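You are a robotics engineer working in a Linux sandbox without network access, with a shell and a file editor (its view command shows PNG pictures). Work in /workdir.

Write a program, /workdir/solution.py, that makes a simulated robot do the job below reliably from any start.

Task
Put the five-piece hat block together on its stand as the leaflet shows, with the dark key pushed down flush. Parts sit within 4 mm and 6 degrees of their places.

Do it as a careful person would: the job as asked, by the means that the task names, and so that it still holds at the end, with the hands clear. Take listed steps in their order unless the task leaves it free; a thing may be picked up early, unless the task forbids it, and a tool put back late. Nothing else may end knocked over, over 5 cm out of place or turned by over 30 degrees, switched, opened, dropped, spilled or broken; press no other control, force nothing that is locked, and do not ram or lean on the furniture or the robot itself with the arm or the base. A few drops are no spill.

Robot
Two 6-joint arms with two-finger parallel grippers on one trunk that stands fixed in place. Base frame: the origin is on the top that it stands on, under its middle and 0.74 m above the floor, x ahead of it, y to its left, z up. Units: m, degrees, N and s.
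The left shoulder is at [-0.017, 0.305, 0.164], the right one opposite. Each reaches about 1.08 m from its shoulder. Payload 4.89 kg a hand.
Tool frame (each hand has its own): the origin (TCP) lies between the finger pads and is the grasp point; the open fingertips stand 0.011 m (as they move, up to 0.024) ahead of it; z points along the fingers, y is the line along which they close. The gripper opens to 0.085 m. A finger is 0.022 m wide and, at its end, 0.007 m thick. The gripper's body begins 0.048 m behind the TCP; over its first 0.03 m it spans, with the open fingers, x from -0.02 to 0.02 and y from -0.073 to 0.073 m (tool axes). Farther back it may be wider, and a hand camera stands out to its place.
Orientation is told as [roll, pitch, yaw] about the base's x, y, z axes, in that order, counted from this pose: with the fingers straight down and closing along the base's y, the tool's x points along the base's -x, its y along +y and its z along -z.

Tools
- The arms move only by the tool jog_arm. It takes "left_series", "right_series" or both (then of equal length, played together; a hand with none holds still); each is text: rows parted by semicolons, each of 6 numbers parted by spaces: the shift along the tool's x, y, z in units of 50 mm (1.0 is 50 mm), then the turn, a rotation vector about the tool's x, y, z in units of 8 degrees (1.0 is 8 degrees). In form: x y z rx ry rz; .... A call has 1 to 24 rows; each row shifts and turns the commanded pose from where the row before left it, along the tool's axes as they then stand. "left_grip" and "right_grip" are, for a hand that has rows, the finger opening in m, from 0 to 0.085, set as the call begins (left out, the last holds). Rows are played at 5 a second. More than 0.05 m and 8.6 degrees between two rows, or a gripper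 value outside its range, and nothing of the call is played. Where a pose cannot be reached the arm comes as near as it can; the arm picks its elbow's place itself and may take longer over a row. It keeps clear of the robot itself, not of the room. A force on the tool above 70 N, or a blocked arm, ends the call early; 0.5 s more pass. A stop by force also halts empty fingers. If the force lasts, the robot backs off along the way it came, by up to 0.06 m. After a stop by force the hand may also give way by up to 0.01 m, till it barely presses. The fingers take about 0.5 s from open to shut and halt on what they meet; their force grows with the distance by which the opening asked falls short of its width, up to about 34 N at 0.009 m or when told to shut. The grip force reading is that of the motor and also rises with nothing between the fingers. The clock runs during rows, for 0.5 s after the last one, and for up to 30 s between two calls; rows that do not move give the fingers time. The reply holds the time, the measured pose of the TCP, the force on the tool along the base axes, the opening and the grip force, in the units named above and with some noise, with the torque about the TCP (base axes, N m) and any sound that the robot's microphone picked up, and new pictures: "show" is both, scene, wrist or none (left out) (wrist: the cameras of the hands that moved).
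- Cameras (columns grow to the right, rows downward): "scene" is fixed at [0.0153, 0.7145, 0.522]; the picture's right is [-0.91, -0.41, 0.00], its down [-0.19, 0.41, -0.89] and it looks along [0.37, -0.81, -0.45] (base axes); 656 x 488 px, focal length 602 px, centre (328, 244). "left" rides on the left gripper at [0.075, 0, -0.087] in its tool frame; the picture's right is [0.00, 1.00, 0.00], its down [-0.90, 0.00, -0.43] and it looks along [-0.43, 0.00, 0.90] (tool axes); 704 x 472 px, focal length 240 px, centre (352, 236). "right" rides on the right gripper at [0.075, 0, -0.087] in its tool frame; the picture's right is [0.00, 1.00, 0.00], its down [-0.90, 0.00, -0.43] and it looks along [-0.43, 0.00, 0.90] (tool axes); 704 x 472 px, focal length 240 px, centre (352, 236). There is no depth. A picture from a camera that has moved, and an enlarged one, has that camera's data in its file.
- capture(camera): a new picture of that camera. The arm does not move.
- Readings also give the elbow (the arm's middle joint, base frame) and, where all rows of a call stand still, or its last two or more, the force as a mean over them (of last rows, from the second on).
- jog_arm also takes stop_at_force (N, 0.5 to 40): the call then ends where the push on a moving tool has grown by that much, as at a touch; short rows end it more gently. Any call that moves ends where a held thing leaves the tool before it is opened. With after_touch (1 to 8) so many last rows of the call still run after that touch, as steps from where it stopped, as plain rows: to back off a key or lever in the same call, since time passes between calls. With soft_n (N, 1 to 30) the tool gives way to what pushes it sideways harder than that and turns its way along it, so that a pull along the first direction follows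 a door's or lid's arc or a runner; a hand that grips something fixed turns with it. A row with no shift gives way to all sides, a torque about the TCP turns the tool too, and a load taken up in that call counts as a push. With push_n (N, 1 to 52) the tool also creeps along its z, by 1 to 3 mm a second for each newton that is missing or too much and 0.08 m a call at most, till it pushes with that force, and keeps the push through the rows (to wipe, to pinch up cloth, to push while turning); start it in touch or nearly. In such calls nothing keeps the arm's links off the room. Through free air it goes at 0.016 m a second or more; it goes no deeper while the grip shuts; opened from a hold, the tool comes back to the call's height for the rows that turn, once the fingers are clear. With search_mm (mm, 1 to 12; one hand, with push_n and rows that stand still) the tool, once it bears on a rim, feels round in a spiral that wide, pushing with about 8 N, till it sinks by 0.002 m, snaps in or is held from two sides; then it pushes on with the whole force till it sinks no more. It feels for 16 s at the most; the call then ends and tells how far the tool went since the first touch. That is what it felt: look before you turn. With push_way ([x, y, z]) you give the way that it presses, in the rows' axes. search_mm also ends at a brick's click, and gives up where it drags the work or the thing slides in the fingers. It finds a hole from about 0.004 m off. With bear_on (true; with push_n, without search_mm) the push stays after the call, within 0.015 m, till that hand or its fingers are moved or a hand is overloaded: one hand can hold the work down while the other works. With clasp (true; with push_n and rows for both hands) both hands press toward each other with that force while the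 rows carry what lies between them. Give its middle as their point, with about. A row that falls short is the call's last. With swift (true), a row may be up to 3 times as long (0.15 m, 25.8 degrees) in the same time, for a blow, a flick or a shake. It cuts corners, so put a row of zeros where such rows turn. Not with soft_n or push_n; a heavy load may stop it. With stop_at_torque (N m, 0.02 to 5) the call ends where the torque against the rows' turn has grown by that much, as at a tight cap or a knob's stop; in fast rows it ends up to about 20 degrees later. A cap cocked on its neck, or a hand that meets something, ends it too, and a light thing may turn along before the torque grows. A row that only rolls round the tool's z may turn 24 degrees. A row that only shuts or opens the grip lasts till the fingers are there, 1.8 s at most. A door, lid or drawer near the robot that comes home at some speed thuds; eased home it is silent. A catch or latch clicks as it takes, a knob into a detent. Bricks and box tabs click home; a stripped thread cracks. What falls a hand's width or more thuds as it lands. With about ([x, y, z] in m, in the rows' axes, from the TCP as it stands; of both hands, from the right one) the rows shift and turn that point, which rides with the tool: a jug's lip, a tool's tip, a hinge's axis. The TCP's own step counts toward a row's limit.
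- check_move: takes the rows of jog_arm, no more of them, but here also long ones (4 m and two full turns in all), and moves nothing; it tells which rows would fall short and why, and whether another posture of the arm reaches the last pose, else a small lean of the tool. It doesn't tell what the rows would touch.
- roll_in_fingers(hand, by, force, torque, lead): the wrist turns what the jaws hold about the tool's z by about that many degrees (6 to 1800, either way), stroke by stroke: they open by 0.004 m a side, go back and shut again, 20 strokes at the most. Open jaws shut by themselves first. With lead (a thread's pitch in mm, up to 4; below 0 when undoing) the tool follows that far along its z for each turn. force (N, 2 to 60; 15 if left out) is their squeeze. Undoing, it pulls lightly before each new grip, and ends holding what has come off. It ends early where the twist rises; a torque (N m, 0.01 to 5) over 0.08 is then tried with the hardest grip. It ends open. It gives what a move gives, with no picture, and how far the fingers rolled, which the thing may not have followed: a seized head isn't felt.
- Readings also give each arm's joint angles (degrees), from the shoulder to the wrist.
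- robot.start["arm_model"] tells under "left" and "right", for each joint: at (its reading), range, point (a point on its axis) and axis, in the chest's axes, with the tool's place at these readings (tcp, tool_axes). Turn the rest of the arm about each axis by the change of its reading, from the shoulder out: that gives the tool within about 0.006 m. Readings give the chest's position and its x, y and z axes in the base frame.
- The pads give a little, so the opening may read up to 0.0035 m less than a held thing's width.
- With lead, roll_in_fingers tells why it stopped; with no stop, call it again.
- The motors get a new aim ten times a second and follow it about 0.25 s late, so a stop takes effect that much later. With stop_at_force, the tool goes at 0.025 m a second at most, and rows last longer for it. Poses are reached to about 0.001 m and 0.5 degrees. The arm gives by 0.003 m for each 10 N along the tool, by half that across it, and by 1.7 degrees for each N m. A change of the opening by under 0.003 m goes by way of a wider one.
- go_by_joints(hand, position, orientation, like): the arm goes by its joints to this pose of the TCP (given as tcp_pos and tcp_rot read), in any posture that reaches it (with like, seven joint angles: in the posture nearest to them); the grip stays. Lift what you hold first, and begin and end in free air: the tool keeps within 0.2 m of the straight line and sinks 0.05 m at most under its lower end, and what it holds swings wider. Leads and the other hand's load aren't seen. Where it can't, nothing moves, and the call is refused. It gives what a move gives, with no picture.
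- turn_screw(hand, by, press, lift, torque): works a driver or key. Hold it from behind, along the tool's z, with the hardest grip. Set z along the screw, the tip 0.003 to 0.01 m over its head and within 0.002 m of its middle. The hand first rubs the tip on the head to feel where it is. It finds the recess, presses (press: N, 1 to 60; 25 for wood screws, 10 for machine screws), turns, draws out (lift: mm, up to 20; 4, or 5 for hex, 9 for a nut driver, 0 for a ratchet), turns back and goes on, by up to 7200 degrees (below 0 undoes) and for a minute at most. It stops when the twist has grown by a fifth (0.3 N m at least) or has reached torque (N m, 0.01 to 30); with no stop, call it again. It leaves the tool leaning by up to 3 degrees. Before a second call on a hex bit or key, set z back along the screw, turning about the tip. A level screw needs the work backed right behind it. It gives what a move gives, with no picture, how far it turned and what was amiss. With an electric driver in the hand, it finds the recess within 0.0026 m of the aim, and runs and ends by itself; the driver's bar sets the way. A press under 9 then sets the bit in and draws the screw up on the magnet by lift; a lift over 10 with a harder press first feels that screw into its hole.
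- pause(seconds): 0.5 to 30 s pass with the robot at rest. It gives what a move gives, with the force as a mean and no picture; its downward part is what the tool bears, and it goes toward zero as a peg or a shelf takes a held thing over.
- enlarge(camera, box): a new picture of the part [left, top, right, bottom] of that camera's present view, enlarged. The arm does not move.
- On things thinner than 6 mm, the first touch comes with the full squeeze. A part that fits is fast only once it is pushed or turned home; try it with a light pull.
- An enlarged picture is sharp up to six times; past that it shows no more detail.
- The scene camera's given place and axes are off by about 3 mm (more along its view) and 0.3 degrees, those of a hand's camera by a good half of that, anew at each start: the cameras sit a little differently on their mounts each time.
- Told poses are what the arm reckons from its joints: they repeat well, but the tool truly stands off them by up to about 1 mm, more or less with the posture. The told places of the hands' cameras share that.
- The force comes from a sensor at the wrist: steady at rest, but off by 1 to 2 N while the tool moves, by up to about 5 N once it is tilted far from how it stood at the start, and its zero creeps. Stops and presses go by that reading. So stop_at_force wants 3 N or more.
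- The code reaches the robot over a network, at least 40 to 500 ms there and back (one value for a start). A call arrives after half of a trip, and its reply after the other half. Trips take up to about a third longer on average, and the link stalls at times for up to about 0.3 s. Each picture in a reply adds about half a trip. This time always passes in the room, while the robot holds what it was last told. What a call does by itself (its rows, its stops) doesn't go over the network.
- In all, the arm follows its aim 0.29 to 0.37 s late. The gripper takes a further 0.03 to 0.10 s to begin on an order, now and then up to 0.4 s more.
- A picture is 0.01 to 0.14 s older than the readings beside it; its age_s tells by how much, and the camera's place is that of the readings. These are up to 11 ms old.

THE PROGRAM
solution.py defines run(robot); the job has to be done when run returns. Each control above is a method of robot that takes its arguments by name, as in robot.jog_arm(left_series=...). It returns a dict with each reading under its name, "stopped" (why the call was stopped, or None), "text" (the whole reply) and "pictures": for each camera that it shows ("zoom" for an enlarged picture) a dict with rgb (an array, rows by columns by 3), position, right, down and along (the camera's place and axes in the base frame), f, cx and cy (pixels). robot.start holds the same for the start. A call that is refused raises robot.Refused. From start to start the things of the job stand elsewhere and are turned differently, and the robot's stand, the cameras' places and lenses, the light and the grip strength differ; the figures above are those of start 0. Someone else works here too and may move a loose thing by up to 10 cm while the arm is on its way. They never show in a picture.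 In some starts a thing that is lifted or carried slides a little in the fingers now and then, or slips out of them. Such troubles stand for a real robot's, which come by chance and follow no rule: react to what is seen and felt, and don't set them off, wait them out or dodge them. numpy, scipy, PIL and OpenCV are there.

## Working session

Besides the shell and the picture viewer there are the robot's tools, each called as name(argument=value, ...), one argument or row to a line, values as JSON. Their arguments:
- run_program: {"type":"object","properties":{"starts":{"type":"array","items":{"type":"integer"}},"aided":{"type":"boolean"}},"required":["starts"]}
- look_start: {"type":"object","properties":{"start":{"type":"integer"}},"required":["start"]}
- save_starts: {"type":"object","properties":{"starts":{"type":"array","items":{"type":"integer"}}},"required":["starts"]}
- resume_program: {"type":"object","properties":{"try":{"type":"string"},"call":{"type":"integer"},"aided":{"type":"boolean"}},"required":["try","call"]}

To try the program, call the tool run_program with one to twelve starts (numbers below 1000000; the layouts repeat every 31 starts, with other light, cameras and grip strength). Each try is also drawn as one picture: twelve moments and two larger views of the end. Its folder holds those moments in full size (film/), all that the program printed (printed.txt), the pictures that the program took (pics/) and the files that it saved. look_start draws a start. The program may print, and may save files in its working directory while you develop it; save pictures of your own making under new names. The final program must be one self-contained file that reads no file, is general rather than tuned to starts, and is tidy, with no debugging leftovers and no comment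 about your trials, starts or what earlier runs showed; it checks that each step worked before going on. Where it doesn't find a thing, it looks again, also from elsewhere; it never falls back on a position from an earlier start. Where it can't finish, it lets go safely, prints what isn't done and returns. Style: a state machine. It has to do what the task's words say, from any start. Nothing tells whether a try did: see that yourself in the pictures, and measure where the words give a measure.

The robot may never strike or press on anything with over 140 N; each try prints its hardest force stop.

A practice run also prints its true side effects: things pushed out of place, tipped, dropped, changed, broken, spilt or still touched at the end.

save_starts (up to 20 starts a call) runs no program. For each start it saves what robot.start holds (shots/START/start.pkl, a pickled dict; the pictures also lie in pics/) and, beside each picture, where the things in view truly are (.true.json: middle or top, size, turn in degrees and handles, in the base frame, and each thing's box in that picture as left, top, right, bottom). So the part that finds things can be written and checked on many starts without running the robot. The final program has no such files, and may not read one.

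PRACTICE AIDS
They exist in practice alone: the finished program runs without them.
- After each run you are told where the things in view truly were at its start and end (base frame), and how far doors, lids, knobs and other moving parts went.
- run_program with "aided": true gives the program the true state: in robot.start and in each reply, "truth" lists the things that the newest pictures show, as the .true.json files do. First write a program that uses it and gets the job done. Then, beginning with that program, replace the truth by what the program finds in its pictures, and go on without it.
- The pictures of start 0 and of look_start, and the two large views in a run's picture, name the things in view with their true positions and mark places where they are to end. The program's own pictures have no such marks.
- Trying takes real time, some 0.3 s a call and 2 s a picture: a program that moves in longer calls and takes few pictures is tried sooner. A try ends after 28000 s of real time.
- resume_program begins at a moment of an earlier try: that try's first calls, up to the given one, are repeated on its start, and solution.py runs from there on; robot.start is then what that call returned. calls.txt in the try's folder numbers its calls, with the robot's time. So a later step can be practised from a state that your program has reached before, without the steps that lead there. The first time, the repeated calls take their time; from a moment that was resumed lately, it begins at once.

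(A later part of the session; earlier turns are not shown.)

View /workdir/v/pegs.png

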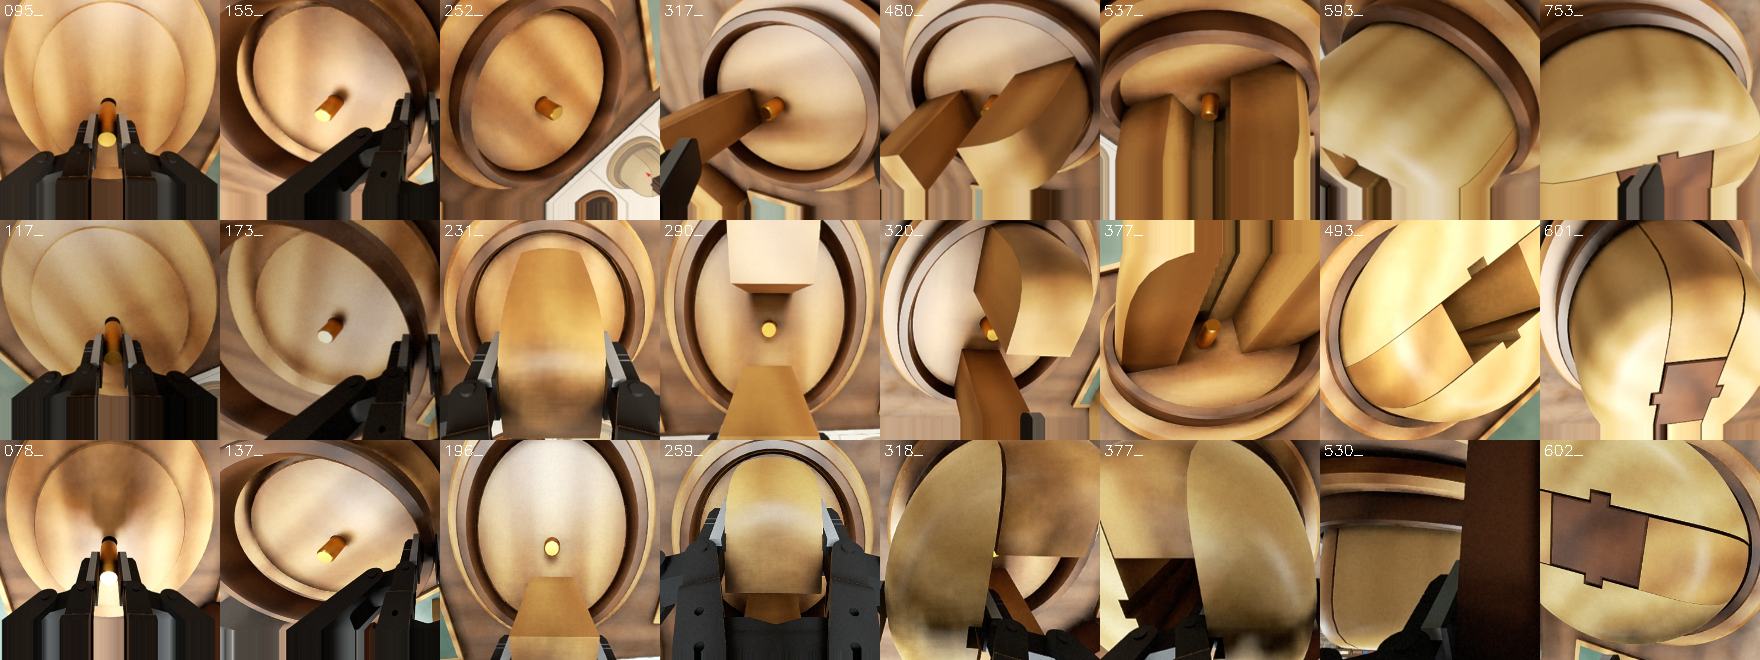

